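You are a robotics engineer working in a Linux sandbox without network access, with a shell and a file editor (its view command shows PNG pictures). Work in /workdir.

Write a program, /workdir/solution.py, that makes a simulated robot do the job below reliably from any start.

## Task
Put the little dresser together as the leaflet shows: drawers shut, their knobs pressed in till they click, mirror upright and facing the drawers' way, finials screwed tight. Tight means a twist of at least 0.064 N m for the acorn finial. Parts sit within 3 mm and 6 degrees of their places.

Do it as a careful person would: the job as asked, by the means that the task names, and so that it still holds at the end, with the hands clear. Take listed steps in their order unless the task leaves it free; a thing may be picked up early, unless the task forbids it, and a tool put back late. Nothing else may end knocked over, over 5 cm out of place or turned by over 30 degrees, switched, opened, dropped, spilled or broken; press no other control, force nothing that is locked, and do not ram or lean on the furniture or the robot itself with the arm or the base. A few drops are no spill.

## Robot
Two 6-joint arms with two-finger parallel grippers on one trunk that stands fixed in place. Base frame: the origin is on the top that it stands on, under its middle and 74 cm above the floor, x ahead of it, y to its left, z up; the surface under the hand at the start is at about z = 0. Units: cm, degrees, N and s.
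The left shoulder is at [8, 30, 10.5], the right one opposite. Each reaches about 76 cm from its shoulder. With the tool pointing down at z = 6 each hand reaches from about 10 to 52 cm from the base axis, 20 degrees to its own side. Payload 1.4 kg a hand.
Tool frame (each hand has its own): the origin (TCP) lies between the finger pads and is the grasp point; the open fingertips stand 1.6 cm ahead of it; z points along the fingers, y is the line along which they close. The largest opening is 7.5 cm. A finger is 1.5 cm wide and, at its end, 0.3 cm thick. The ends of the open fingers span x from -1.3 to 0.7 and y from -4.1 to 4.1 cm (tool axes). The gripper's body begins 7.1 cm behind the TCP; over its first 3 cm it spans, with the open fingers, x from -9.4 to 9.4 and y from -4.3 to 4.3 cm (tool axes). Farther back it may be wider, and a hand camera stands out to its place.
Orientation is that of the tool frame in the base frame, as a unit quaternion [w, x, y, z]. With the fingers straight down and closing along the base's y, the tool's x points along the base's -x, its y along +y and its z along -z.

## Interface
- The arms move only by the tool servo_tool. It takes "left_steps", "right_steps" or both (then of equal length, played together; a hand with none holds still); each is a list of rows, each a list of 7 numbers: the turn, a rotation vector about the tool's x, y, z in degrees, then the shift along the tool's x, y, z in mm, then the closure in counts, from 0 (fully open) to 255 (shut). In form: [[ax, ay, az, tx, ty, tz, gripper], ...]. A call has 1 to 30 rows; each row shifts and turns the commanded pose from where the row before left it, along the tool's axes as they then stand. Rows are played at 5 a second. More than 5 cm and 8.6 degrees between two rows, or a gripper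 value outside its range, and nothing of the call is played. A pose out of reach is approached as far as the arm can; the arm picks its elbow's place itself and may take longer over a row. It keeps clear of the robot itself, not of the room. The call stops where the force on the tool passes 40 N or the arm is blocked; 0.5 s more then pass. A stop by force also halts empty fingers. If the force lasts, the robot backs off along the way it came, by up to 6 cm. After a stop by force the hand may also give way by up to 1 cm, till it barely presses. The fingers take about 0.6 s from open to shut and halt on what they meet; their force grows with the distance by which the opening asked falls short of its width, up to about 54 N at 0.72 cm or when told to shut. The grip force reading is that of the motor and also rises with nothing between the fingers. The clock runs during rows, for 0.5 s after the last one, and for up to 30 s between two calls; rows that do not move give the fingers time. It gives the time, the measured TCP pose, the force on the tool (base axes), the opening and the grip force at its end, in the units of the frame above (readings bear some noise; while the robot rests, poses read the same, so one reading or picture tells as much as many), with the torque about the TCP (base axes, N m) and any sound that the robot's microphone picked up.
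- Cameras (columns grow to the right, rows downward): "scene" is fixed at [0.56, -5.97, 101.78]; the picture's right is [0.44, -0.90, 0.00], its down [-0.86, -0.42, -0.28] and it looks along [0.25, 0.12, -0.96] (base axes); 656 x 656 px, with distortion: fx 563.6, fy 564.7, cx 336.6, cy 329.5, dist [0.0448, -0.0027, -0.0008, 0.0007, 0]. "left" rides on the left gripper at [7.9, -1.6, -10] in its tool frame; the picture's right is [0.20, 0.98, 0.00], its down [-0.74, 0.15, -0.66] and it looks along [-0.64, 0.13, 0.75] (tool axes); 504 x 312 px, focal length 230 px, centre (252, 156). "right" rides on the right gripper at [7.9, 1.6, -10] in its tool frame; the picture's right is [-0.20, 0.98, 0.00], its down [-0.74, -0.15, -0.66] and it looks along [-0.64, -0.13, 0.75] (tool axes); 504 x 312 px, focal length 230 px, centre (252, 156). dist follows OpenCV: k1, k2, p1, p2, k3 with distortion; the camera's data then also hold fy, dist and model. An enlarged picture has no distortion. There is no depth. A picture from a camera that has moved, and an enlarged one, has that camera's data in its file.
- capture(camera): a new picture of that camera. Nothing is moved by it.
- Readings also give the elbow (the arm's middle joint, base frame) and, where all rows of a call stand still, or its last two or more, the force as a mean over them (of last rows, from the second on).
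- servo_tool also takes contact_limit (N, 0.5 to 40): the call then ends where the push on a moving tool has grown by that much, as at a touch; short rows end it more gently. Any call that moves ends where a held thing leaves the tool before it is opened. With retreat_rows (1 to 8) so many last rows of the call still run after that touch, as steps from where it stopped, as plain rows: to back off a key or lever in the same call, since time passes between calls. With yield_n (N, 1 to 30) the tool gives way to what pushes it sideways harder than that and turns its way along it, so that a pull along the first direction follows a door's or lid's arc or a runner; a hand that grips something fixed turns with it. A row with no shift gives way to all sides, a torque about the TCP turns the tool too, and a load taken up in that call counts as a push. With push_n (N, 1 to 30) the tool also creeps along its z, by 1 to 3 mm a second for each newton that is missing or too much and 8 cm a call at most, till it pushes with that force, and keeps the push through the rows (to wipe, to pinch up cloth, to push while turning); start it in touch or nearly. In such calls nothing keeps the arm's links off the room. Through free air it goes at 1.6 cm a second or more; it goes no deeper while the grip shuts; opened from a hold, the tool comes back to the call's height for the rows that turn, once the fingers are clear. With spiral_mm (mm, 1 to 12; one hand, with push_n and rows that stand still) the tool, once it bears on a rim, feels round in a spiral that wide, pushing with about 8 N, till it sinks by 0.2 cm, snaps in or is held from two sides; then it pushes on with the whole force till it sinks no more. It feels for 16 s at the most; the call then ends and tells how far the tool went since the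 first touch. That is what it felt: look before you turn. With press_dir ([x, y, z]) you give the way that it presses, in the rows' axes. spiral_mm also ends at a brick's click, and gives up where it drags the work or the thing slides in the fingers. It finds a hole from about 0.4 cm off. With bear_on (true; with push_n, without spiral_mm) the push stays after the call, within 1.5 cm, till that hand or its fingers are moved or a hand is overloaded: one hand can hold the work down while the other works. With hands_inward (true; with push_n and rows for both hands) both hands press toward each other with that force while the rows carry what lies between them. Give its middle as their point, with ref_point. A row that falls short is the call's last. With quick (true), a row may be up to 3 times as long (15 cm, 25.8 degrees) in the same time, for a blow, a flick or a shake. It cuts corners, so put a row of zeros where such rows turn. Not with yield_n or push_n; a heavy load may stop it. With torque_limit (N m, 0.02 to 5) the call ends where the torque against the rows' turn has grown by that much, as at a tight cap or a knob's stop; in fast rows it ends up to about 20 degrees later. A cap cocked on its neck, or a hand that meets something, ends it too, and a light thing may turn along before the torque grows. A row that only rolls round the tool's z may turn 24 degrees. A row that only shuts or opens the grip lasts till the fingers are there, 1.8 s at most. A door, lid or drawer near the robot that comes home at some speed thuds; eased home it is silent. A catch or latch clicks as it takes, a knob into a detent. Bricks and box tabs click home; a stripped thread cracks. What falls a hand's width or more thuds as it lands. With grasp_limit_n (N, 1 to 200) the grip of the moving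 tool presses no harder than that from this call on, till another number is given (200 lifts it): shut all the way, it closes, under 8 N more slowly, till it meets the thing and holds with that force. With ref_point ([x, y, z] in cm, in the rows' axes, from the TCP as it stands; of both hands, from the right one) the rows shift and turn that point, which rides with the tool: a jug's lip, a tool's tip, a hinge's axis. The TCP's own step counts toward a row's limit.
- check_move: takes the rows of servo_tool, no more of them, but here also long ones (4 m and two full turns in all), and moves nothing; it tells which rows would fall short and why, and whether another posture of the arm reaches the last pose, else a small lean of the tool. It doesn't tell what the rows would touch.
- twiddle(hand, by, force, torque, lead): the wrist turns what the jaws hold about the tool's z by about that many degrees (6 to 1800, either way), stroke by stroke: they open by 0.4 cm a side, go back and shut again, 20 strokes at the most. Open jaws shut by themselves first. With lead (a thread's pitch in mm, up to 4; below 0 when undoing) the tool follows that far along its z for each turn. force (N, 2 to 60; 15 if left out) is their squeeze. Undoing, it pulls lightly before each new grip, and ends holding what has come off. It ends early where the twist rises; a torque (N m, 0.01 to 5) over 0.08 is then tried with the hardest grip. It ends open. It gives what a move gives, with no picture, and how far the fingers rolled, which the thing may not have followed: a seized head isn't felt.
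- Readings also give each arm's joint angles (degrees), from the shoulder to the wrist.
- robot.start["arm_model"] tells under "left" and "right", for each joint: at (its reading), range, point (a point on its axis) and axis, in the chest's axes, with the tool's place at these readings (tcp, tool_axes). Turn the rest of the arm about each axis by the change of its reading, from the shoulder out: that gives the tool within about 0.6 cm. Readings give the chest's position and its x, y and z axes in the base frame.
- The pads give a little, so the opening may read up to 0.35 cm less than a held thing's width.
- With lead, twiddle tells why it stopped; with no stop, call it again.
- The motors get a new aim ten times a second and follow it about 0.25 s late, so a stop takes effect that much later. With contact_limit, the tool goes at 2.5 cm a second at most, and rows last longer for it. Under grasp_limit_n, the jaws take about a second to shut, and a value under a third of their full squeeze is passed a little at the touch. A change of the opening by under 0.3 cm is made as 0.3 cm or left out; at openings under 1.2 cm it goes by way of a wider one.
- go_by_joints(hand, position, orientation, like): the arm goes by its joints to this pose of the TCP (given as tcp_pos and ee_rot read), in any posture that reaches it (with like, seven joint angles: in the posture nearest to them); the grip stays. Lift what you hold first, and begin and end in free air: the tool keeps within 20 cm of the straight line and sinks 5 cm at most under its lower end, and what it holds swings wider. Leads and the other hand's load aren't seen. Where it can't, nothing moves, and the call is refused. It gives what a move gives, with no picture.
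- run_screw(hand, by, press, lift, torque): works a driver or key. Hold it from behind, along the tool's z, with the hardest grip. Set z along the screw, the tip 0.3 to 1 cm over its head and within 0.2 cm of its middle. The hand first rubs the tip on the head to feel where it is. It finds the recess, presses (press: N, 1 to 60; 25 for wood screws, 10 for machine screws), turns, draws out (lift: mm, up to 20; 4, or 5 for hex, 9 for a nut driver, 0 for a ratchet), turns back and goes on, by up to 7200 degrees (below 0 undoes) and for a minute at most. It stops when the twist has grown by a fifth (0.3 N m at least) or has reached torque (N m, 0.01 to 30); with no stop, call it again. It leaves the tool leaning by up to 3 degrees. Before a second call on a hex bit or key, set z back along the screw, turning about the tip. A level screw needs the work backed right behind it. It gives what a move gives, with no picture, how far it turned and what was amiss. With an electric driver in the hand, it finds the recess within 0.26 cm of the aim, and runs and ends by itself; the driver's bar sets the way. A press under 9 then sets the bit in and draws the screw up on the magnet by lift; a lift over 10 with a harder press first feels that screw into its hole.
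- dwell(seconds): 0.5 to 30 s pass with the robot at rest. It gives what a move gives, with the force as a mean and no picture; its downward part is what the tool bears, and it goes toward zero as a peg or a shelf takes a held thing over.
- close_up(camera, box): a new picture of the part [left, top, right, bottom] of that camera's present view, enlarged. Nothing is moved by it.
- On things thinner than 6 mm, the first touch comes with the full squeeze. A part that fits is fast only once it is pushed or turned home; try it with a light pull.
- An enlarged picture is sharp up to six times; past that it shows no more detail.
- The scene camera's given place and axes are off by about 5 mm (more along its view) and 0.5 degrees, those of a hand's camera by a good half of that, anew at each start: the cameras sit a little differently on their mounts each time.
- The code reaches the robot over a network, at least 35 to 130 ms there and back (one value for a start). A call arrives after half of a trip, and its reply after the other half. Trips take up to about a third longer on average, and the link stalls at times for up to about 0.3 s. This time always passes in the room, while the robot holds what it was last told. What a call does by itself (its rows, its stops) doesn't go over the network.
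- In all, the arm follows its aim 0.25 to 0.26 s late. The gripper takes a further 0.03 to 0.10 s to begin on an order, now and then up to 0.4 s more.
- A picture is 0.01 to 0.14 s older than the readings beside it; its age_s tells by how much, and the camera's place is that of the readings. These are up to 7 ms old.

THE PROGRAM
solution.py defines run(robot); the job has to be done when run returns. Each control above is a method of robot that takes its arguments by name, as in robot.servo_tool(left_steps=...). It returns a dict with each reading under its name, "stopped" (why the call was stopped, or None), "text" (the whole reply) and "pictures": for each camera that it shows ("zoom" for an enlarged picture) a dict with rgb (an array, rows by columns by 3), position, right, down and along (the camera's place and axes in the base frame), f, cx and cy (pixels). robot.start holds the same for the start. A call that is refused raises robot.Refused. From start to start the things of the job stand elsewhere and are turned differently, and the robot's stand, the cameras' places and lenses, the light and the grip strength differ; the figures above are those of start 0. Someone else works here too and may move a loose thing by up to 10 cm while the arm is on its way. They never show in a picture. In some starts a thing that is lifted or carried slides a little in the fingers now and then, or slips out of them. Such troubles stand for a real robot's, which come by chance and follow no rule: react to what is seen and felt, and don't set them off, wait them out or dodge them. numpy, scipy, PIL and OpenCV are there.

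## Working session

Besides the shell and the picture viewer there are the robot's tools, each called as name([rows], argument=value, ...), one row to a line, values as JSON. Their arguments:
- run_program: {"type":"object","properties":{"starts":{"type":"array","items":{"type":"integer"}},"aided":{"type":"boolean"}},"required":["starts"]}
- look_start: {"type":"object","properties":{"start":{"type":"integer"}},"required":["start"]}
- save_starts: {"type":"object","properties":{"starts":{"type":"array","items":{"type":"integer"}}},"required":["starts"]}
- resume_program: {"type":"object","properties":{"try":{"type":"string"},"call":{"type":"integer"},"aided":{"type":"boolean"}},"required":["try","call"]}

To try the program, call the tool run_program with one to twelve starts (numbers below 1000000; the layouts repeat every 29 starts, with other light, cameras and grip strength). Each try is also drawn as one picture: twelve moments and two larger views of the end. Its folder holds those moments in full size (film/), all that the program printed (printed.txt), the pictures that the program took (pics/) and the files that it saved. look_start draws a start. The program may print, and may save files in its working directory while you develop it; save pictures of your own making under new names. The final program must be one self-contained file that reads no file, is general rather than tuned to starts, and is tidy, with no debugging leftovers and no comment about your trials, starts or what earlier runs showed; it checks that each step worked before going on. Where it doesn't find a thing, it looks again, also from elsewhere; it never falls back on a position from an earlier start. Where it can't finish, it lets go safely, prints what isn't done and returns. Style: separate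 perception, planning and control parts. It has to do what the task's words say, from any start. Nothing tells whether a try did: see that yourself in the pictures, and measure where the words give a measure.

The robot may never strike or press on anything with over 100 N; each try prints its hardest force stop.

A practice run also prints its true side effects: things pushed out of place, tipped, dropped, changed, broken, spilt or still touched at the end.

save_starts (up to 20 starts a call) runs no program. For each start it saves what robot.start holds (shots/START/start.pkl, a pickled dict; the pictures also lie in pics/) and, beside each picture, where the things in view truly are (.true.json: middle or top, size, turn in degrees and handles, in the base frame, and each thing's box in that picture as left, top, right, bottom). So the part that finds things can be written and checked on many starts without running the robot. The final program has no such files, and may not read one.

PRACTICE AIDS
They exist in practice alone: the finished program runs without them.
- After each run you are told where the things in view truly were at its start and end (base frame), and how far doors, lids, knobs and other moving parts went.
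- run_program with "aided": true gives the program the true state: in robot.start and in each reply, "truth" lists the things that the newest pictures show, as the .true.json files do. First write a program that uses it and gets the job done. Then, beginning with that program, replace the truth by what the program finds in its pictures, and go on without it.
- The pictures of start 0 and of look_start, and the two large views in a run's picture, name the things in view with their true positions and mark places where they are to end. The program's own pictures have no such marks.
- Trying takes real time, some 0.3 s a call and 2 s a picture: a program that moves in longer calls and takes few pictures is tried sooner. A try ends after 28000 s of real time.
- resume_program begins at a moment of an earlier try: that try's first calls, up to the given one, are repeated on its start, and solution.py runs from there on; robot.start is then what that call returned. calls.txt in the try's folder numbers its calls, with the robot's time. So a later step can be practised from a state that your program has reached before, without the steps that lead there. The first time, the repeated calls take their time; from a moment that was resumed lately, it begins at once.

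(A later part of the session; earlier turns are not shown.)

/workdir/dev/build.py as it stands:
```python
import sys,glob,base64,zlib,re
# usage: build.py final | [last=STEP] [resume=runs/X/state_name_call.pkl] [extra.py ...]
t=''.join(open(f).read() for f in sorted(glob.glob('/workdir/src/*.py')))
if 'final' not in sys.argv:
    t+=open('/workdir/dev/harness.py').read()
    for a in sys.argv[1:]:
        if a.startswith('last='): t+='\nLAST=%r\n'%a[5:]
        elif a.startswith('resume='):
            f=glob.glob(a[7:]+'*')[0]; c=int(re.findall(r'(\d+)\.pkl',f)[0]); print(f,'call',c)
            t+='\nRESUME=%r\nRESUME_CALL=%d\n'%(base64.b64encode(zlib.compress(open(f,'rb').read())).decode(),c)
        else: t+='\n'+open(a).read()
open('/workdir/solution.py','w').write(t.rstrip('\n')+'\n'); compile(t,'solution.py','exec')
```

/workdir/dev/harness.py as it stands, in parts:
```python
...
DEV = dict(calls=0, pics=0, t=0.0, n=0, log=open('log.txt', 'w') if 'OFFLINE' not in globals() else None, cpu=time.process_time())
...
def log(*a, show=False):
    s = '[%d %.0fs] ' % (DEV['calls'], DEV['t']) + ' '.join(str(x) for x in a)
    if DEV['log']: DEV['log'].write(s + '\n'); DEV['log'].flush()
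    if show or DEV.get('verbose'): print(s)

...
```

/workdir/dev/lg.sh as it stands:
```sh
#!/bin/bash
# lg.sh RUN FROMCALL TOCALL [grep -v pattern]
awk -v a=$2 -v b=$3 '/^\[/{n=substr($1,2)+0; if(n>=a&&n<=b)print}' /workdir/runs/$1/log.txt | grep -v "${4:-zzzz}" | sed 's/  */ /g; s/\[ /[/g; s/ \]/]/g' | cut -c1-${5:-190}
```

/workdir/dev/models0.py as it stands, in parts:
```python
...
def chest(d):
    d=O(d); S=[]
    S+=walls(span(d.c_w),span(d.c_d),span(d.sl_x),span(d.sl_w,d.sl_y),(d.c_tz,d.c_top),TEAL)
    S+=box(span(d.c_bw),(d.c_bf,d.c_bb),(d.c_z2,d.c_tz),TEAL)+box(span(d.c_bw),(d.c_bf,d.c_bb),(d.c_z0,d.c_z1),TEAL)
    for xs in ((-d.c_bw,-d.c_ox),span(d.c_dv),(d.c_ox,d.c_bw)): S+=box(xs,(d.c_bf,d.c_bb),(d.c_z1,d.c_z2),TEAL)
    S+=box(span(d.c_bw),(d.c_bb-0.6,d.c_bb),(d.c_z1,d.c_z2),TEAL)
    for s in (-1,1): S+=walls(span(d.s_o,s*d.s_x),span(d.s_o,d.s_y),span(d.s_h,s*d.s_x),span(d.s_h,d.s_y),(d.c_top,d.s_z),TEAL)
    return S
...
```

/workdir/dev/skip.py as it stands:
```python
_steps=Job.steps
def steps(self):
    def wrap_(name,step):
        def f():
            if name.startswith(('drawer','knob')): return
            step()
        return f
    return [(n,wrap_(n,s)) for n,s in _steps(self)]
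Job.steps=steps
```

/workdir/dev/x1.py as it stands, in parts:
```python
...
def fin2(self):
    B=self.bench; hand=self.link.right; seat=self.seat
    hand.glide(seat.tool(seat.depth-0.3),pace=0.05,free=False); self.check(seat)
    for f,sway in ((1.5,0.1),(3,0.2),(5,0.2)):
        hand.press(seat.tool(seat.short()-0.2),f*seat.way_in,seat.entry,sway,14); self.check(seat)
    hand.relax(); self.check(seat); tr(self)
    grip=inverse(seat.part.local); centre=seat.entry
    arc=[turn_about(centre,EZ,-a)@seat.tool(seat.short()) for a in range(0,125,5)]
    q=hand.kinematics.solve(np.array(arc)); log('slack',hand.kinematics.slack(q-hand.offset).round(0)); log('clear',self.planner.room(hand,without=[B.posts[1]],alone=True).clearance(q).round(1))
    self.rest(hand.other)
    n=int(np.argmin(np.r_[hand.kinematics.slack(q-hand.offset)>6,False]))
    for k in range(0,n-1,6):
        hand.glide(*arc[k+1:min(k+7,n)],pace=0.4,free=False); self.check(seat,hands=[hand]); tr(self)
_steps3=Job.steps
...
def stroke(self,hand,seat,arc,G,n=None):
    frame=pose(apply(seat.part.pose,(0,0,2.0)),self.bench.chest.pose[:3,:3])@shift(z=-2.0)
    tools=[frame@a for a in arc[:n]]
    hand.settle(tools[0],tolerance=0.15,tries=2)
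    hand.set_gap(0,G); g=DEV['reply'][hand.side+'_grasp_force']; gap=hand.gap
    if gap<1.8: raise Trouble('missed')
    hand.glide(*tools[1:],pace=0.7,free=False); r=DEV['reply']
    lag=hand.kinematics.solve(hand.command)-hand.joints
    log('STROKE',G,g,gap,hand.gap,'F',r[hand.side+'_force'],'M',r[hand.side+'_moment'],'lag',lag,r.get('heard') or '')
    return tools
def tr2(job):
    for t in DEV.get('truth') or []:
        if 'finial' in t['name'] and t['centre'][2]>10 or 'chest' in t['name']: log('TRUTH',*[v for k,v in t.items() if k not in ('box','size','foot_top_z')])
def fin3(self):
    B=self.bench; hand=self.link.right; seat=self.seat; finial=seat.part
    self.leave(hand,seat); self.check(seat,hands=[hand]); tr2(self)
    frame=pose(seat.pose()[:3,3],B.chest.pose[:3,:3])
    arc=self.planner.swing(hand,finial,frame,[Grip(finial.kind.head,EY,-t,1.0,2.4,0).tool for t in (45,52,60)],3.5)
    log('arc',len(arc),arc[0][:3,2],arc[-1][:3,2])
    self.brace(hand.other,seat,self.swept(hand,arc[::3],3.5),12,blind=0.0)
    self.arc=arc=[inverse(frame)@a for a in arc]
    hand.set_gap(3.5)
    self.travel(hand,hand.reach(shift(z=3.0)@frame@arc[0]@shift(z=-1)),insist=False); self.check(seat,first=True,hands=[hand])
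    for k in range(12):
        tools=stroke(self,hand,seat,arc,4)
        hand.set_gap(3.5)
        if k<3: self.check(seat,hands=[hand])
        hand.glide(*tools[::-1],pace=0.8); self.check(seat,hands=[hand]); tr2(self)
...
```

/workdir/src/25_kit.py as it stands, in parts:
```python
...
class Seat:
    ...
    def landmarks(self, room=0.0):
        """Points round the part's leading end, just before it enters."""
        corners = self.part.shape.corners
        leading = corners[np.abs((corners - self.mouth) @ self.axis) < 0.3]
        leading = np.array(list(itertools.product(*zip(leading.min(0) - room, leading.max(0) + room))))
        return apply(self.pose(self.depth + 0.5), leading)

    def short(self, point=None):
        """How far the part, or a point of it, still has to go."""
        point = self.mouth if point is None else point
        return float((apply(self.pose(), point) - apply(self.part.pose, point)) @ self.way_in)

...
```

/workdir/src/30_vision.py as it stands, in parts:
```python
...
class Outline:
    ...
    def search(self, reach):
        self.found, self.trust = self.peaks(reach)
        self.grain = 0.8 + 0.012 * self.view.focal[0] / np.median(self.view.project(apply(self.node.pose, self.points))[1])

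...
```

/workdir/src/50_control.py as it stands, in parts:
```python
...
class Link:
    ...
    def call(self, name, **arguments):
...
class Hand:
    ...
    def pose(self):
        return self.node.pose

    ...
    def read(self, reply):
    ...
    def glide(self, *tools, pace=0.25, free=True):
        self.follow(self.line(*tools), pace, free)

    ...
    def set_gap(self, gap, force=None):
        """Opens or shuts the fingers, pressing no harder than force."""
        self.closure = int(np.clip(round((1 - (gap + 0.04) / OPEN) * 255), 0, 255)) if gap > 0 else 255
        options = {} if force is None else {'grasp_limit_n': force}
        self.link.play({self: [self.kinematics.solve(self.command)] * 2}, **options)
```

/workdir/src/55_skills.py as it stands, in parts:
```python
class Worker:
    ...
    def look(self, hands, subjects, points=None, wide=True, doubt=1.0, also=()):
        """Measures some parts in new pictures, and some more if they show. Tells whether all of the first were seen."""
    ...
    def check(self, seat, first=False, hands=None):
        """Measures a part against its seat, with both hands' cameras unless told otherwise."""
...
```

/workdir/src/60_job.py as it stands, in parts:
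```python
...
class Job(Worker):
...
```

View /workdir/dev/m.png

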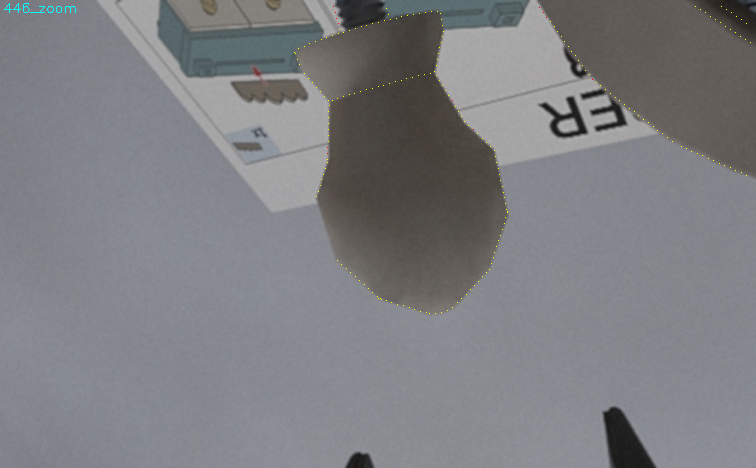

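```bash
cd /workdir; python3 - <<'EOF'
t=open('dev/x1.py').read()
i=t.index('def fin3'); a,b=t[:i],t[i:]
b=b.replace('self.check(seat,hands=[hand])','see(self,hand,seat)').replace('self.check(seat,first=True,hands=[hand])','see(self,hand,seat,True)')
a+='''def see(self,hand,seat,first=False):
    B=self.bench
    ok=self.look([hand],[seat.part],seat.landmarks(2.0),first,1.0 if first else 0.5,[B.chest]+B.posts+[B.mirror])
    log('SEE',ok,'short %.2f'%seat.short())
'''
open('dev/x1.py','w').write(a+b)
EOF
python3 dev/build.py last=fin3 resume=runs/037_start17/state_end dev/skip.py dev/x1.py
```

```text
runs/037_start17/state_end_442.pkl call 442
```

resume_program(try="037_start17", call=442, aided=true)

```text
start 17: the program ran to its end; ended at 1015 s after 105 calls; force stops 0; side effects: mini chest is still touched; picture: runs/040_start17/film.png
truly, at the start (base frame, cm): little teal chest middle [27.0, 1.1, 4.9], turned -18.0 degrees; little drawer middle [23.7, 19.3, 2.8], turned -91.0 degrees; little drawer middle [37.2, 19.1, 2.8], turned -91.0 degrees; scalloped rail middle [27.7, -24.8, 2.4], turned -91.0 degrees; mirror post middle [20.8, -19.2, 8.4], turned -91.0 degrees; arched mirror middle [35.7, -24.9, 7.8], turned -91.0 degrees; brass drawer knob middle [23.2, 30.3, 2.4], turned -91.0 degrees; brass drawer knob middle [31.2, 30.2, 2.4], turned -91.0 degrees; acorn finial middle [12.6, -21.1, 1.2], turned 139.0 degrees; acorn finial middle [29.4, -13.1, 1.8], turned -109.0 degrees; dresser leaflet middle [57.6, -18.3, 13.3], turned -90.0 degrees; yellow t-shirt middle [58.9, 15.6, 3.5], its own corners (two of the hem, then the upper outer ends) [[61.3, 9.6, 0.1], [56.6, 14.7, 0.1], [60.0, 26.2, 0.1], [62.8, 18.0, 0.1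]], the middle of its top edge [61.0, 17.2, 7.7], 17% lying open; dresser project board middle [30.5, -1.3, 1.4], turned -91.0 degrees
truly, at the end (base frame, cm): little teal chest middle [34.7, -1.6, 4.9], turned -92.0 degrees; little drawer middle [23.7, 19.3, 2.8], turned -91.0 degrees; little drawer middle [37.2, 19.1, 2.8], turned -91.0 degrees; scalloped rail middle [36.8, -1.7, 8.9], turned -92.0 degrees; mirror post middle [37.1, 6.6, 15.0], turned -92.0 degrees; mirror post middle [36.5, -9.9, 15.0], turned 87.0 degrees; arched mirror middle [36.7, -1.7, 18.6], turned -92.0 degrees; brass drawer knob middle [23.2, 30.3, 2.4], turned -91.0 degrees; brass drawer knob middle [31.2, 30.2, 2.4], turned -91.0 degrees; acorn finial middle [36.4, -10.4, 23.6], turned 38.0 degrees; acorn finial middle [29.2, -13.7, 1.8], turned -106.0 degrees; dresser project board middle [30.5, -1.3, 1.4], turned -91.0 degrees; dresser leaflet middle [57.6, -18.3, 13.3], turned -90.0 degrees; yellow t-shirt middle [58.9, 15.6, 3.5], its own corners (two of the hem, then the upper outer ends) [[61.3, 9.6, 0.1], [56.6, 14.7, 0.1], [60.0, 26.2, 0.1], [62.8, 18.0, 0.1]], the middle of its top edge [61.0, 17.2, 7.7], 17% lying open
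[547 1014s] end pics 19 cpu 9 wall 698
```

```bash
cd /workdir; dev/lg.sh 040_start17 455 470 'measure\|TRUTH' 200; dev/lg.sh 040_start17 442 700 'measure\|glide\|gap' 200
```

```text
[455 746s] travel right to [36.6 -12.06 27.95] q [11. 7. -17. -9. 59. 73.] left [0.05 -0.18 1.07 -0.7 0.42 0.09] cpu 0.2
[457 746s] SEE True short 0.60
[458 748s] glide right want [2.31 0.57 6.52 -5.52 0.05 -2.7] left [0.43 0.07 -0.07 -0.97 -0.07 -0.3] err [0.19 0.29 0.05]
[459 750s] glide right want [0.43 0.07 -0.07 -0.97 -0.07 -0.3] left [-0.11 0.15 -0.16 0.09 -0.04 0.41] err [0.12 -0.06 -0.02]
[460 751s] gap right 0 4 -> 2.36 2.9
[462 761s] glide right want [41.1 1.32 -1.77 2.5 -117.43 -143.17] left [0.23 0.15 -0.02 0.03 -0.47 -0.45] err [0.02 0.1 0.02]
[462 761s] STROKE 4 2.9 2.36 2.32 F [-0.9, -7.6, -0.1] M [0.06, 0.06, 0.09] lag [0.17 0.47 -0.5 1.16 -0.9 -0.98] 
[463 762s] gap right 3.5 None -> 3.53 0.1
[464 762s] SEE True short 0.63
[466 771s] glide right want [-41.25 -1.1 1.54 -2.44 116.69 143.28] left [-0.36 0.51 -0.61 0.61 0.38 0.95] err [0.2 -0.1 0.05]
[467 771s] SEE True short 0.58
[468 773s] glide right want [-0.39 0.84 -0.94 1.03 0.52 1.49] left [-0.18 -0.32 0.48 -0.41 0.21 -0.2] err [-0.02 -0.07 0.01]
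[469 775s] gap right 0 4 -> 2.34 5.7
[442 709s] == fin3
[446 714s] SEE True short 0.59
[446 714s] TRUTH little teal chest [34.8, -1.6, 4.9] -92.0 0
[446 714s] TRUTH acorn finial [36.4, -10.4, 24.0] 28.0 0
[446 714s] arc 25 [-0.03 0.86 -0.5] [0.77 -0.4 -0.5]
[448 724s] travel left to [32.42 6.96 10.79] q [-49. -8. 32. -54. 31. 91.] left [-0.76 -0.14 -0.48 0.22 0.85 0.85] cpu 0.2
[451 729s] press left [-0. -0. -12.] () moved [-0.04 -0.22 -0.01] turned [-1.1 -1. 0.1]
[452 730s] near limit right [6.8 9.1 -19.1 -2.3 60.7 71.7]
[455 746s] travel right to [36.6 -12.06 27.95] q [11. 7. -17. -9. 59. 73.] left [0.05 -0.18 1.07 -0.7 0.42 0.09] cpu 0.2
[457 746s] SEE True short 0.60
[462 761s] STROKE 4 2.9 2.36 2.32 F [-0.9, -7.6, -0.1] M [0.06, 0.06, 0.09] lag [0.17 0.47 -0.5 1.16 -0.9 -0.98] 
[464 762s] SEE True short 0.63
[467 771s] SEE True short 0.58
[467 771s] TRUTH little teal chest [34.8, -1.6, 4.9] -92.0 0
[467 771s] TRUTH acorn finial [36.4, -10.3, 24.0] -85.0 1
[471 784s] STROKE 4 5.7 2.34 2.34 F [-0.9, -6.6, -0.1] M [0.09, 0.08, 0.09] lag [0.1 0.78 -0.51 1.67 -0.92 -1.35] 
[473 785s] SEE True short 0.61
[476 794s] SEE True short 0.57
[476 794s] TRUTH little teal chest [34.7, -1.6, 4.9] -92.0 0
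[476 794s] TRUTH acorn finial [36.4, -10.4, 23.9] 155.0 0
[479 806s] STROKE 4 4.9 2.32 2.32 F [-1.7, -6.6, -0.6] M [0.1, 0.03, 0.06] lag [0.01 0.69 -0.21 1.52 -0.83 -1.28] 
[481 807s] SEE True short 0.59
[484 817s] SEE True short 0.54
[484 817s] TRUTH little teal chest [34.7, -1.6, 4.9] -92.0 0
[484 817s] TRUTH acorn finial [36.4, -10.4, 23.9] 35.0 0
[487 828s] STROKE 4 5.3 2.32 2.32 F [-1.5, -6.3, -0.4] M [0.11, 0.09, 0.11] lag [0.02 0.5 -0.15 1.08 -0.82 -0.89] 
[491 838s] SEE True short 0.49
[491 838s] TRUTH little teal chest [34.7, -1.6, 4.9] -92.0 0
[491 838s] TRUTH acorn finial [36.4, -10.4, 23.9] -85.0 0
[494 851s] STROKE 4 6.7 2.32 2.32 F [-1.5, -6.8, 0.4] M [0.07, 0.04, 0.08] lag [0.05 1.14 -0.6 2.07 -0.7 -1.52] 
[498 861s] SEE True short 0.48
[498 861s] TRUTH little teal chest [34.7, -1.6, 4.9] -92.0 0
[498 861s] TRUTH acorn finial [36.4, -10.4, 23.8] 156.0 0
[501 873s] STROKE 4 6.4 2.34 2.34 F [-1.1, -6.5, 0.3] M [0.05, 0.03, 0.11] lag [-0.05 0.72 -0.28 1.64 -0.63 -1.3] 
[505 883s] SEE True short 0.44
[505 883s] TRUTH little teal chest [34.7, -1.6, 4.9] -92.0 0
[505 883s] TRUTH acorn finial [36.4, -10.4, 23.8] 35.0 0
[508 894s] STROKE 4 5.5 2.32 2.32 F [-1.6, -6.4, 0.6] M [0.04, 0.09, 0.09] lag [0.14 0.77 -0.24 1.64 -0.9 -1.64] 
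[512 905s] SEE True short 0.41
[512 905s] TRUTH little teal chest [34.7, -1.6, 4.9] -92.0 0
[512 905s] TRUTH acorn finial [36.4, -10.4, 23.8] -84.0 0
[515 917s] STROKE 4 6.3 2.34 2.34 F [-1.8, -7.1, 0.1] M [0.06, 0.09, 0.1] lag [0.13 0.59 -0.3 1.34 -0.63 -1.42] 
[519 927s] SEE True short 0.37
[519 927s] TRUTH little teal chest [34.7, -1.6, 4.9] -92.0 0
[519 927s] TRUTH acorn finial [36.4, -10.4, 23.7] 156.0 0
[522 939s] STROKE 4 4.6 2.32 2.32 F [-1.0, -6.7, -0.2] M [0.1, 0.09, 0.1] lag [0.09 0.83 -0.66 1.95 -0.99 -1.78] 
[526 949s] SEE True short 0.34
[526 949s] TRUTH little teal chest [34.7, -1.6, 4.9] -92.0 0
[526 949s] TRUTH acorn finial [36.4, -10.4, 23.7] 36.0 0
[529 960s] STROKE 4 4.3 2.32 2.32 F [-1.6, -6.6, -0.6] M [0.11, 0.04, 0.1] lag [0.32 0.94 -0.55 2.43 -0.8 -2.15] 
[533 971s] SEE True short 0.31
[533 971s] TRUTH little teal chest [34.7, -1.6, 4.9] -92.0 0
[533 971s] TRUTH acorn finial [36.4, -10.4, 23.7] -83.0 0
[536 982s] STROKE 4 6.2 2.32 2.32 F [-1.0, -6.5, -0.4] M [0.06, 0.06, 0.14] lag [0.24 0.67 -0.47 1.98 -0.78 -1.93] 
[540 993s] SEE True short 0.28
[540 993s] TRUTH little teal chest [34.7, -1.6, 4.9] -92.0 0
[540 993s] TRUTH acorn finial [36.4, -10.4, 23.6] 157.0 0
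[543 1004s] STROKE 4 5.9 2.34 2.34 F [-0.9, -8.1, -0.8] M [0.06, 0.03, 0.07] lag [0.4 1.1 -0.83 2.43 -0.93 -2.17] 
[547 1014s] SEE True short 0.25
[547 1014s] TRUTH little teal chest [34.7, -1.6, 4.9] -92.0 0
[547 1014s] TRUTH acorn finial [36.4, -10.4, 23.6] 38.0 0
[547 1014s] end pics 19 cpu 9 wall 698
```

```bash
cd /workdir; python3 - <<'EOF'
t=open('dev/x1.py').read()
t=t.replace("hand.glide(*tools[1:],pace=0.7,free=False); r=DEV['reply']","hand.glide(*tools[1:],pace=1.05,free=False); r=DEV['reply']; ms=[r[hand.side+'_moment'][2]]+[self.link.call('dwell',seconds=s)[hand.side+'_moment'][2] for s in (0.5,0.5,1.0)]")
t=t.replace("'F',r[hand.side+'_force'],'M',r[hand.side+'_moment'],","'M',ms,'%.3f'%np.mean(ms),")
t+='''
def fin4(self):
    B=self.bench; hand=self.link.right; seat=self.seat; arc=self.arc
    for k in range(9):
        tools=stroke(self,hand,seat,arc,4)
        hand.set_gap(3.5)
        hand.glide(*tools[::-1],pace=1.05); see(self,hand,seat); tr2(self)
def fin5(self):
    B=self.bench; hand=self.link.right; seat=self.seat; arc=self.arc[-10:]
    frame=pose(seat.part.pose[:3,3],self.bench.chest.pose[:3,:3])
    hand.glide(*[frame@a for a in self.arc[:-9]],pace=1.05); see(self,hand,seat)
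    for G in (4,7,7,10,10,14,14,20,20,30,30,54,54):
        tools=stroke(self,hand,seat,arc,G)
        hand.set_gap(3.5)
        hand.glide(*tools[::-1],pace=1.05); see(self,hand,seat); tr2(self)
_steps5=Job.steps
Job.steps=lambda self:_steps5(self)+[('fin4',lambda:fin4(self)),('fin5',lambda:fin5(self))]
'''
open('dev/x1.py','w').write(t)
EOF
python3 dev/build.py last=fin5 resume=runs/040_start17/state_end dev/skip.py dev/x1.py
```

```text
runs/040_start17/state_end_547.pkl call 547
```

resume_program(try="040_start17", call=547, aided=true)

```text
start 17: the program ran to its end; ended at 1394 s after 200 calls; force stops 0; side effects: mini chest is still touched; picture: runs/041_start17/film.png
truly, at the start (base frame, cm): little teal chest middle [27.0, 1.1, 4.9], turned -18.0 degrees; little drawer middle [23.7, 19.3, 2.8], turned -91.0 degrees; little drawer middle [37.2, 19.1, 2.8], turned -91.0 degrees; scalloped rail middle [27.7, -24.8, 2.4], turned -91.0 degrees; mirror post middle [20.8, -19.2, 8.4], turned -91.0 degrees; arched mirror middle [35.7, -24.9, 7.8], turned -91.0 degrees; brass drawer knob middle [23.2, 30.3, 2.4], turned -91.0 degrees; brass drawer knob middle [31.2, 30.2, 2.4], turned -91.0 degrees; acorn finial middle [12.6, -21.1, 1.2], turned 139.0 degrees; acorn finial middle [29.4, -13.1, 1.8], turned -109.0 degrees; dresser leaflet middle [57.6, -18.3, 13.3], turned -90.0 degrees; yellow t-shirt middle [58.9, 15.6, 3.5], its own corners (two of the hem, then the upper outer ends) [[61.3, 9.6, 0.1], [56.6, 14.7, 0.1], [60.0, 26.2, 0.1], [62.8, 18.0, 0.1]], the middle of its top edge [61.0, 17.2, 7.7], 17% lying open; dresser project board middle [30.5, -1.3, 1.4], turned -91.0 degrees
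truly, at the end (base frame, cm): little teal chest middle [34.6, -1.6, 4.9], turned -94.0 degrees; little drawer middle [23.7, 19.3, 2.8], turned -91.0 degrees; little drawer middle [37.2, 19.1, 2.8], turned -91.0 degrees; scalloped rail middle [36.6, -1.7, 8.9], turned -93.0 degrees; mirror post middle [37.2, 6.5, 15.0], turned -94.0 degrees; mirror post middle [36.1, -10.0, 15.0], turned 84.0 degrees; arched mirror middle [36.5, -1.7, 18.6], turned -93.0 degrees; brass drawer knob middle [23.2, 30.3, 2.4], turned -91.0 degrees; brass drawer knob middle [31.2, 30.2, 2.4], turned -91.0 degrees; acorn finial middle [36.1, -10.5, 23.4], turned 108.0 degrees; dresser project board middle [30.5, -1.3, 1.4], turned -91.0 degrees; dresser leaflet middle [57.6, -18.3, 13.3], turned -90.0 degrees; yellow t-shirt middle [58.9, 15.6, 3.5], its own corners (two of the hem, then the upper outer ends) [[61.3, 9.6, 0.1], [56.6, 14.7, 0.1], [60.0, 26.2, 0.1], [62.8, 18.0, 0.1]], the middle of its top edge [61.0, 17.2, 7.7], 17% lying open
[747 1394s] end pics 23 cpu 8 wall 1046
```

```bash
cd /workdir; dev/lg.sh 041_start17 547 1000 'measure\|glide\|gap\|teal' 150 | sed 's/TRUTH acorn finial/T/; s/SEE True short/S/' | awk '{printf "%s%s", (/STROKE|REPLY|==|FAIL|end/?"\n":" "), (/STROKE|REPLY|==|FAIL|end/?$0:substr($0,index($0,"s]")+3))}'
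```

```text
[547 1014s] == fin4
[552 1026s] STROKE 4 5.1 2.32 2.32 M [0.1, 0.11, 0.06, 0.07] 0.085 lag [0.21 0.41 -0.09 1.67 -0.44 -1.55]  S 0.20 T [36.4, -10.4, 23.6] -83.0 0
[561 1047s] STROKE 4 5.6 2.32 2.32 M [0.07, 0.07, 0.08, 0.07] 0.073 lag [0.38 0.51 -0.23 1.75 -1.45 -1.48]  S 0.18 T [36.4, -10.4, 23.5] 159.0 0
[572 1070s] STROKE 4 6.5 2.36 2.36 M [0.09, 0.07, 0.09, 0.1] 0.087 lag [0.31 0.6 -0.74 2.4 -1.42 -1.82]  S 0.15 T [36.4, -10.5, 23.5] 40.0 0
[583 1093s] STROKE 4 4.3 2.34 2.34 M [0.12, 0.09, 0.09, 0.05] 0.087 lag [0.34 0.41 -0.42 2.02 -1.4 -1.76]  S 0.04 T [36.4, -10.5, 23.5] -80.0 0
[592 1114s] STROKE 4 6.4 2.3 2.3 M [0.11, 0.08, 0.07, 0.09] 0.087 lag [0.26 0.64 -0.44 2.21 -0.59 -1.68]  S 0.03 T [36.4, -10.4, 23.4] 161.0 0
[601 1135s] STROKE 4 6.7 2.32 2.36 M [0.1, 0.07, 0.08, 0.07] 0.080 lag [0.44 0.6 -0.6 1.96 -1.1 -1.75]  S 0.03 T [36.4, -10.5, 23.4] 117.0 0
[610 1156s] STROKE 4 5.3 2.34 2.32 M [0.1, 0.08, 0.13, 0.13] 0.110 lag [0.41 0.56 -0.31 1.95 -1.06 -1.86]  S 0.04 T [36.4, -10.5, 23.4] 117.0 0
[619 1176s] STROKE 4 5.7 2.34 2.32 M [0.15, 0.14, 0.09, 0.11] 0.122 lag [0.42 0.58 -0.52 1.82 -1.2 -1.8]  S 0.04 T [36.4, -10.5, 23.4] 117.0 0
[628 1197s] STROKE 4 6.0 2.34 2.32 M [0.14, 0.11, 0.11, 0.12] 0.120 lag [0.4 0.64 -0.62 2.28 -1. -2.1]  S 0.03 T [36.4, -10.5, 23.4] 117.0 0
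[632 1206s] == fin5 S 0.03
[640 1221s] STROKE 4 5.4 2.32 2.32 M [0.11, 0.11, 0.1, 0.1] 0.105 lag [0.66 0.29 -0.61 1.72 -1.71 -2.32]  S 0.03 T [36.4, -10.3, 23.4] 116.0 0
[650 1238s] STROKE 7 6.4 2.32 2.34 M [0.14, 0.14, 0.12, 0.12] 0.130 lag [0.53 0.18 -0.3 1.34 -1.49 -1.72]  S 0.03 T [36.4, -10.3, 23.4] 112.0 0
[658 1251s] STROKE 7 4.9 2.32 2.36 M [0.13, 0.12, 0.14, 0.1] 0.122 lag [0.51 0.38 -0.73 1.96 -1.79 -2.16]  S 0.03 T [36.4, -10.4, 23.4] 112.0 0
[666 1264s] STROKE 10 12.2 2.3 2.3 M [0.2, 0.19, 0.2, 0.2] 0.198 lag [0.39 0.42 -0.66 1.63 -1.59 -1.87]  S 0.03 T [36.4, -10.4, 23.4] 110.0 0
[674 1277s] STROKE 10 7.1 2.32 2.32 M [0.19, 0.15, 0.11, 0.16] 0.152 lag [0.51 0.57 -0.91 2.31 -1.77 -2.51]  S 0.03 T [36.4, -10.4, 23.4] 110.0 0
[682 1290s] STROKE 14 12.3 2.3 2.3 M [0.17, 0.23, 0.19, 0.19] 0.195 lag [0.36 0.13 -0.19 1.58 -1.28 -2.09]  S 0.04 T [36.4, -10.4, 23.4] 110.0 0
[690 1304s] STROKE 14 11.8 2.3 2.3 M [0.23, 0.19, 0.22, 0.18] 0.205 lag [0.42 0.24 -0.56 1.69 -1.57 -1.97]  S 0.04 T [36.4, -10.4, 23.4] 110.0 0
[698 1318s] STROKE 20 16.2 2.3 2.29 M [0.21, 0.21, 0.2, 0.2] 0.205 lag [0.35 0.05 -0.23 1.53 -1.74 -1.96]  S 0.04 T [36.4, -10.5, 23.4] 110.0 0
[708 1333s] STROKE 20 16.4 2.3 2.29 M [0.2, 0.22, 0.19, 0.19] 0.200 lag [0.28 -0.16 -0.19 1.6 -1.88 -2.15]  S 0.04 T [36.4, -10.4, 23.4] 110.0 0
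[718 1349s] STROKE 30 26.9 2.29 2.27 M [0.39, 0.34, 0.33, 0.3] 0.340 lag [0.38 0.43 -0.89 2.37 -1.97 -2.92]  S 0.04 T [36.4, -10.4, 23.4] 109.0 0
[726 1362s] STROKE 30 26.5 2.29 2.27 M [0.36, 0.35, 0.33, 0.32] 0.340 lag [0.32 0.46 -0.95 2.4 -1.8 -2.49]  S 0.04 T [36.4, -10.4, 23.4] 109.0 0
[736 1377s] STROKE 54 54.2 2.25 2.23 M [0.57, 0.58, 0.51, 0.5] 0.540 lag [0.25 0.7 -0.97 2.49 -2.73 -3.45]  S 0.04 T [36.2, -10.5, 23.4] 109.0 0
[744 1390s] STROKE 54 54.2 2.25 2.23 M [0.55, 0.58, 0.53, 0.52] 0.545 lag [0.25 0.36 -0.5 2.1 -2.46 -3.4]  S 0.04 T [36.1, -10.5, 23.4] 108.0 0
[747 1394s] end pics 23 cpu 8 wall 1046
```

```bash
cd /workdir; cat src/00_head.py dev/build.py; sed -n '/^def knob_shape/,/^def rail/p;/^def finial_shape/,$p' src/20_shapes.py; sed -n '/^class Node/,/^class View/p' src/30_vision.py | head -70; sed -n '/    def evidence/,/^class\|^def/p' src/30_vision.py | head -24; nproc
```

```text
"""Assembles the little dresser with two arms.

The file has five parts: geometry (shapes of the kit and of the robot), perception (fitting those shapes to
pictures), planning (kinematics, clearances, paths), control (moving a soft arm exactly) and the job itself.
Lengths are in cm and angles in degrees unless a name says otherwise. Poses are 4 x 4 matrices.
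"""
import contextlib
import copy
import itertools
import re

import cv2
import numpy as np
from scipy.linalg import block_diag
from scipy.spatial.transform import Rotation

import sys,glob,base64,zlib,re
# usage: build.py final | [last=STEP] [resume=runs/X/state_name_call.pkl] [extra.py ...]
t=''.join(open(f).read() for f in sorted(glob.glob('/workdir/src/*.py')))
if 'final' not in sys.argv:
    t+=open('/workdir/dev/harness.py').read()
    for a in sys.argv[1:]:
        if a.startswith('last='): t+='\nLAST=%r\n'%a[5:]
        elif a.startswith('resume='):
            f=glob.glob(a[7:]+'*')[0]; c=int(re.findall(r'(\d+)\.pkl',f)[0]); print(f,'call',c)
            t+='\nRESUME=%r\nRESUME_CALL=%d\n'%(base64.b64encode(zlib.compress(open(f,'rb').read())).decode(),c)
        else: t+='\n'+open(a).read()
open('/workdir/solution.py','w').write(t.rstrip('\n')+'\n'); compile(t,'solution.py','exec')
def knob_shape():
    return Shape(lathe([(0.45, -2.28), (1.0, -2.01), (1.0, -1.01), (0.48, -0.71), (0.46, -0.39), (0.66, -0.2), (0.66, 0),
                        (0.27, 0), (0.27, 0.73), (0.18, 0.88)], BRASS))


def rail_shape():
def finial_shape():
    profile = [(0.91, 0), (0.9, 0.19), (0.68, 0.59), (0.92, 1.22), (1.2, 1.6), (1.2, 2.37), (0.81, 3.0), (0.2, 3.4)]
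    return Shape(lathe(profile, CREAM, sides=24, smooth=True) + lathe([(0.34, -4e-3), (0.34, 0)], DARK, sides=12))


def board_shape():
    pieces = box(span(36.0), span(15.0), (0, 0.6), CORK) + box((14.95, 27.0), (-11.5, -7.5), (0.6, 2.38), WOOD)
    for side in (-1, 1):
        pieces += box(span(5.0, 23.5), (-2.5 + side * 0.51, -2.5 + side * 1.48), (0.6, 1.38), WOOD)
        pieces += box(span(5.0, 23.5), (5.5 + side * 0.67, 5.5 + side * 1.66), (0.6, 2.77), WOOD)
    for y in (0, 8):
        pieces += box(span(1.3, -31.5), span(1.6, y - 8.4), (0.6, 1.39), WOOD)
        for side in (-1, 1):
            pieces += box((side * 0.7 - 31.5, side * 0.95 - 31.5), span(1.52, y - 8.4), (1.39, 1.61), WOOD)
    return Shape(pieces)


def finger_shape(gap):
    """Both fingers and the gripper's body, in the tool's frame."""
    pieces = []
    for side in (-1, 1):
        rings = [[(front, side * (gap / 2 + inner), z), (front, side * (gap / 2 + outer), z),
                  (back, side * (gap / 2 + outer), z), (back, side * (gap / 2 + inner), z)]
                 for z, front, back, inner, outer in ((1.65, 0.5, -0.71, 0.02, 0.31), (-0.94, 0.58, -2.82, 0.06, 0.68),
                                                      (-5.73, 0.54, -6.72, 0.38, 2.69))]
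        pieces += [Solid(rings[0], rings[1], DARK), Solid(rings[1], rings[2], DARK)]
    return Shape(pieces + box((-9.4, 0.7), span(4.6), (-8.0, -4.9), UNKNOWN))
class Node:
    """A frame whose pose is estimated: a hand, a camera or a part. A child rides with its parent."""

    def __init__(self, name, local=np.eye(4), shape=None, parent=None):
        self.name, self.shape, self.parent = name, shape, parent
        self.local, self.cov = local.copy(), np.zeros((6, 6))

    @property
    def pose(self):
        return self.local if self.parent is None else self.parent.pose @ self.local

    def chain(self):
        return [self] + (self.parent.chain() if self.parent else [])

    def place(self, frame):
        self.local = frame.copy() if self.parent is None else inverse(self.parent.pose) @ frame

    def doubt(self, cm, degrees, about=None):
        """Sets how unsure the pose is, along and about the axes of a frame (by default its own)."""
        spread = np.r_[np.broadcast_to(cm, 3), np.radians(np.broadcast_to(degrees, 3))]
        root = (np.eye(6) if about is None else twist_matrix(inverse(self.pose) @ about)) * spread
        self.cov = root @ root.T


def camera_pose(picture):
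    axes = np.c_[picture['right'], picture['down'], picture['along']]
    return pose(picture['position'], Rotation.from_matrix(axes).as_matrix())


class View:
    def evidence(self, node=None):
        """The share of a part's outline that was found in the pictures, and the number of points on it."""
        weights = [outline.misfit(2.0)[1] for outline in self.outlines if node in (None, outline.node)]
        weights = np.concatenate(weights + [np.zeros(0)])
        return float(weights.sum() / max(len(weights), 1)), len(weights)


class ColourMap:
2
```

```bash
cd /workdir; python3 - <<'EOF'
import re,glob,collections,numpy as np
D=collections.defaultdict(list)
for f in glob.glob('runs/0[23]*/log.txt'):
    if int(f[5:8])<22: continue
    L=open(f).read().split('\n'); n=0
    for l in L:
        if re.search(r'\] take ',l): n=2
        elif 'measure' in l and n:
            n-=1
            m=re.search(r'measure \d (\w+) ev ([\d.]+)/(\d+)',l)
            if m: D[m[1],2-n].append(float(m[2]))
for k in sorted(D): print(k,len(D[k]),np.percentile(D[k],[0,10,50,100]).round(2))
EOF
sed -n '/    def hunt/,/    def refine/p' src/30_vision.py
```

```text
('chest', 1) 31 [0.33 0.37 0.81 0.89]
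('chest', 2) 31 [0.66 0.68 0.74 0.84]
('drawer', 1) 7 [0.33 0.56 0.82 0.83]
('drawer', 2) 7 [0.78 0.79 0.8  0.82]
('finial', 1) 4 [0.37 0.42 0.66 0.81]
('finial', 2) 4 [0.37 0.42 0.68 0.88]
('knob', 1) 7 [0.   0.36 0.75 0.8 ]
('knob', 2) 6 [0.65 0.68 0.74 0.84]
('mirror', 1) 7 [0.74 0.75 0.77 0.83]
('mirror', 2) 7 [0.72 0.73 0.75 0.76]
('post', 1) 21 [0.64 0.66 0.7  0.77]
('post', 2) 21 [0.63 0.63 0.67 0.79]
('rail', 1) 17 [0.58 0.66 0.75 0.87]
('rail', 2) 17 [0.63 0.69 0.73 0.79]
    def hunt(self, pairs, nodes=None):
        """Tries many poses of some free nodes, as far off as their doubt allows, and goes to the best."""
        nodes = nodes or self.free
        random, reach = np.random.default_rng(0), 50
        root = np.linalg.cholesky(np.linalg.inv(self.held))
        root = root[:, np.repeat([node in nodes for node in self.free], 6)]
        for scale in (1.0, 0.35):
            outlines = self._outlines(pairs, 160)
            if not outlines:
                return
            motion = np.vstack([outline.jacobian(self.free) for outline in outlines]) @ root
            _, sizes, axes = np.linalg.svd(motion / np.sqrt(len(motion)), full_matrices=False)
            if sizes[0] * scale < 1.2:
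                return
            sizes, axes = sizes[sizes > 0.4], axes[sizes > 0.4]
            motion = (motion @ axes.T).astype(np.float32)
            trust = np.vstack([outline.peaks(reach)[1] for outline in outlines]).astype(np.float32)
            tries = np.vstack([np.zeros(len(sizes)), random.normal(0, 1.2 * scale, (2000, len(sizes)))])
            for blur in np.geomspace(np.clip(sizes[0] * scale / 5, 1, 4), 0.8, 7):
                table = cv2.GaussianBlur(trust, (25, 1), blur) * blur * 2.5
                table = np.pad(np.minimum(table, 1), ((0, 0), (1, 1)))
                places = np.clip(np.rint(tries.astype(np.float32) @ motion.T).astype(int) + reach + 1, 0, 2 * reach + 2)
                scores = table[np.arange(len(table)), places].mean(1) - 0.003 * np.sum(tries ** 2, 1)
                best = tries[np.argsort(-scores)[:25]]
                noise = random.normal(size=(600, len(sizes))) * np.minimum(0.6 * scale, 1.2 * blur / sizes)
                tries = np.vstack([best, np.tile(best, (24, 1)) + noise])
            self._step(root @ axes.T @ best[0])
            if np.abs(motion @ best[0]).mean() < 3:
                return

    def refine(self, pairs, widths=(3.0, 1.8)):
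```

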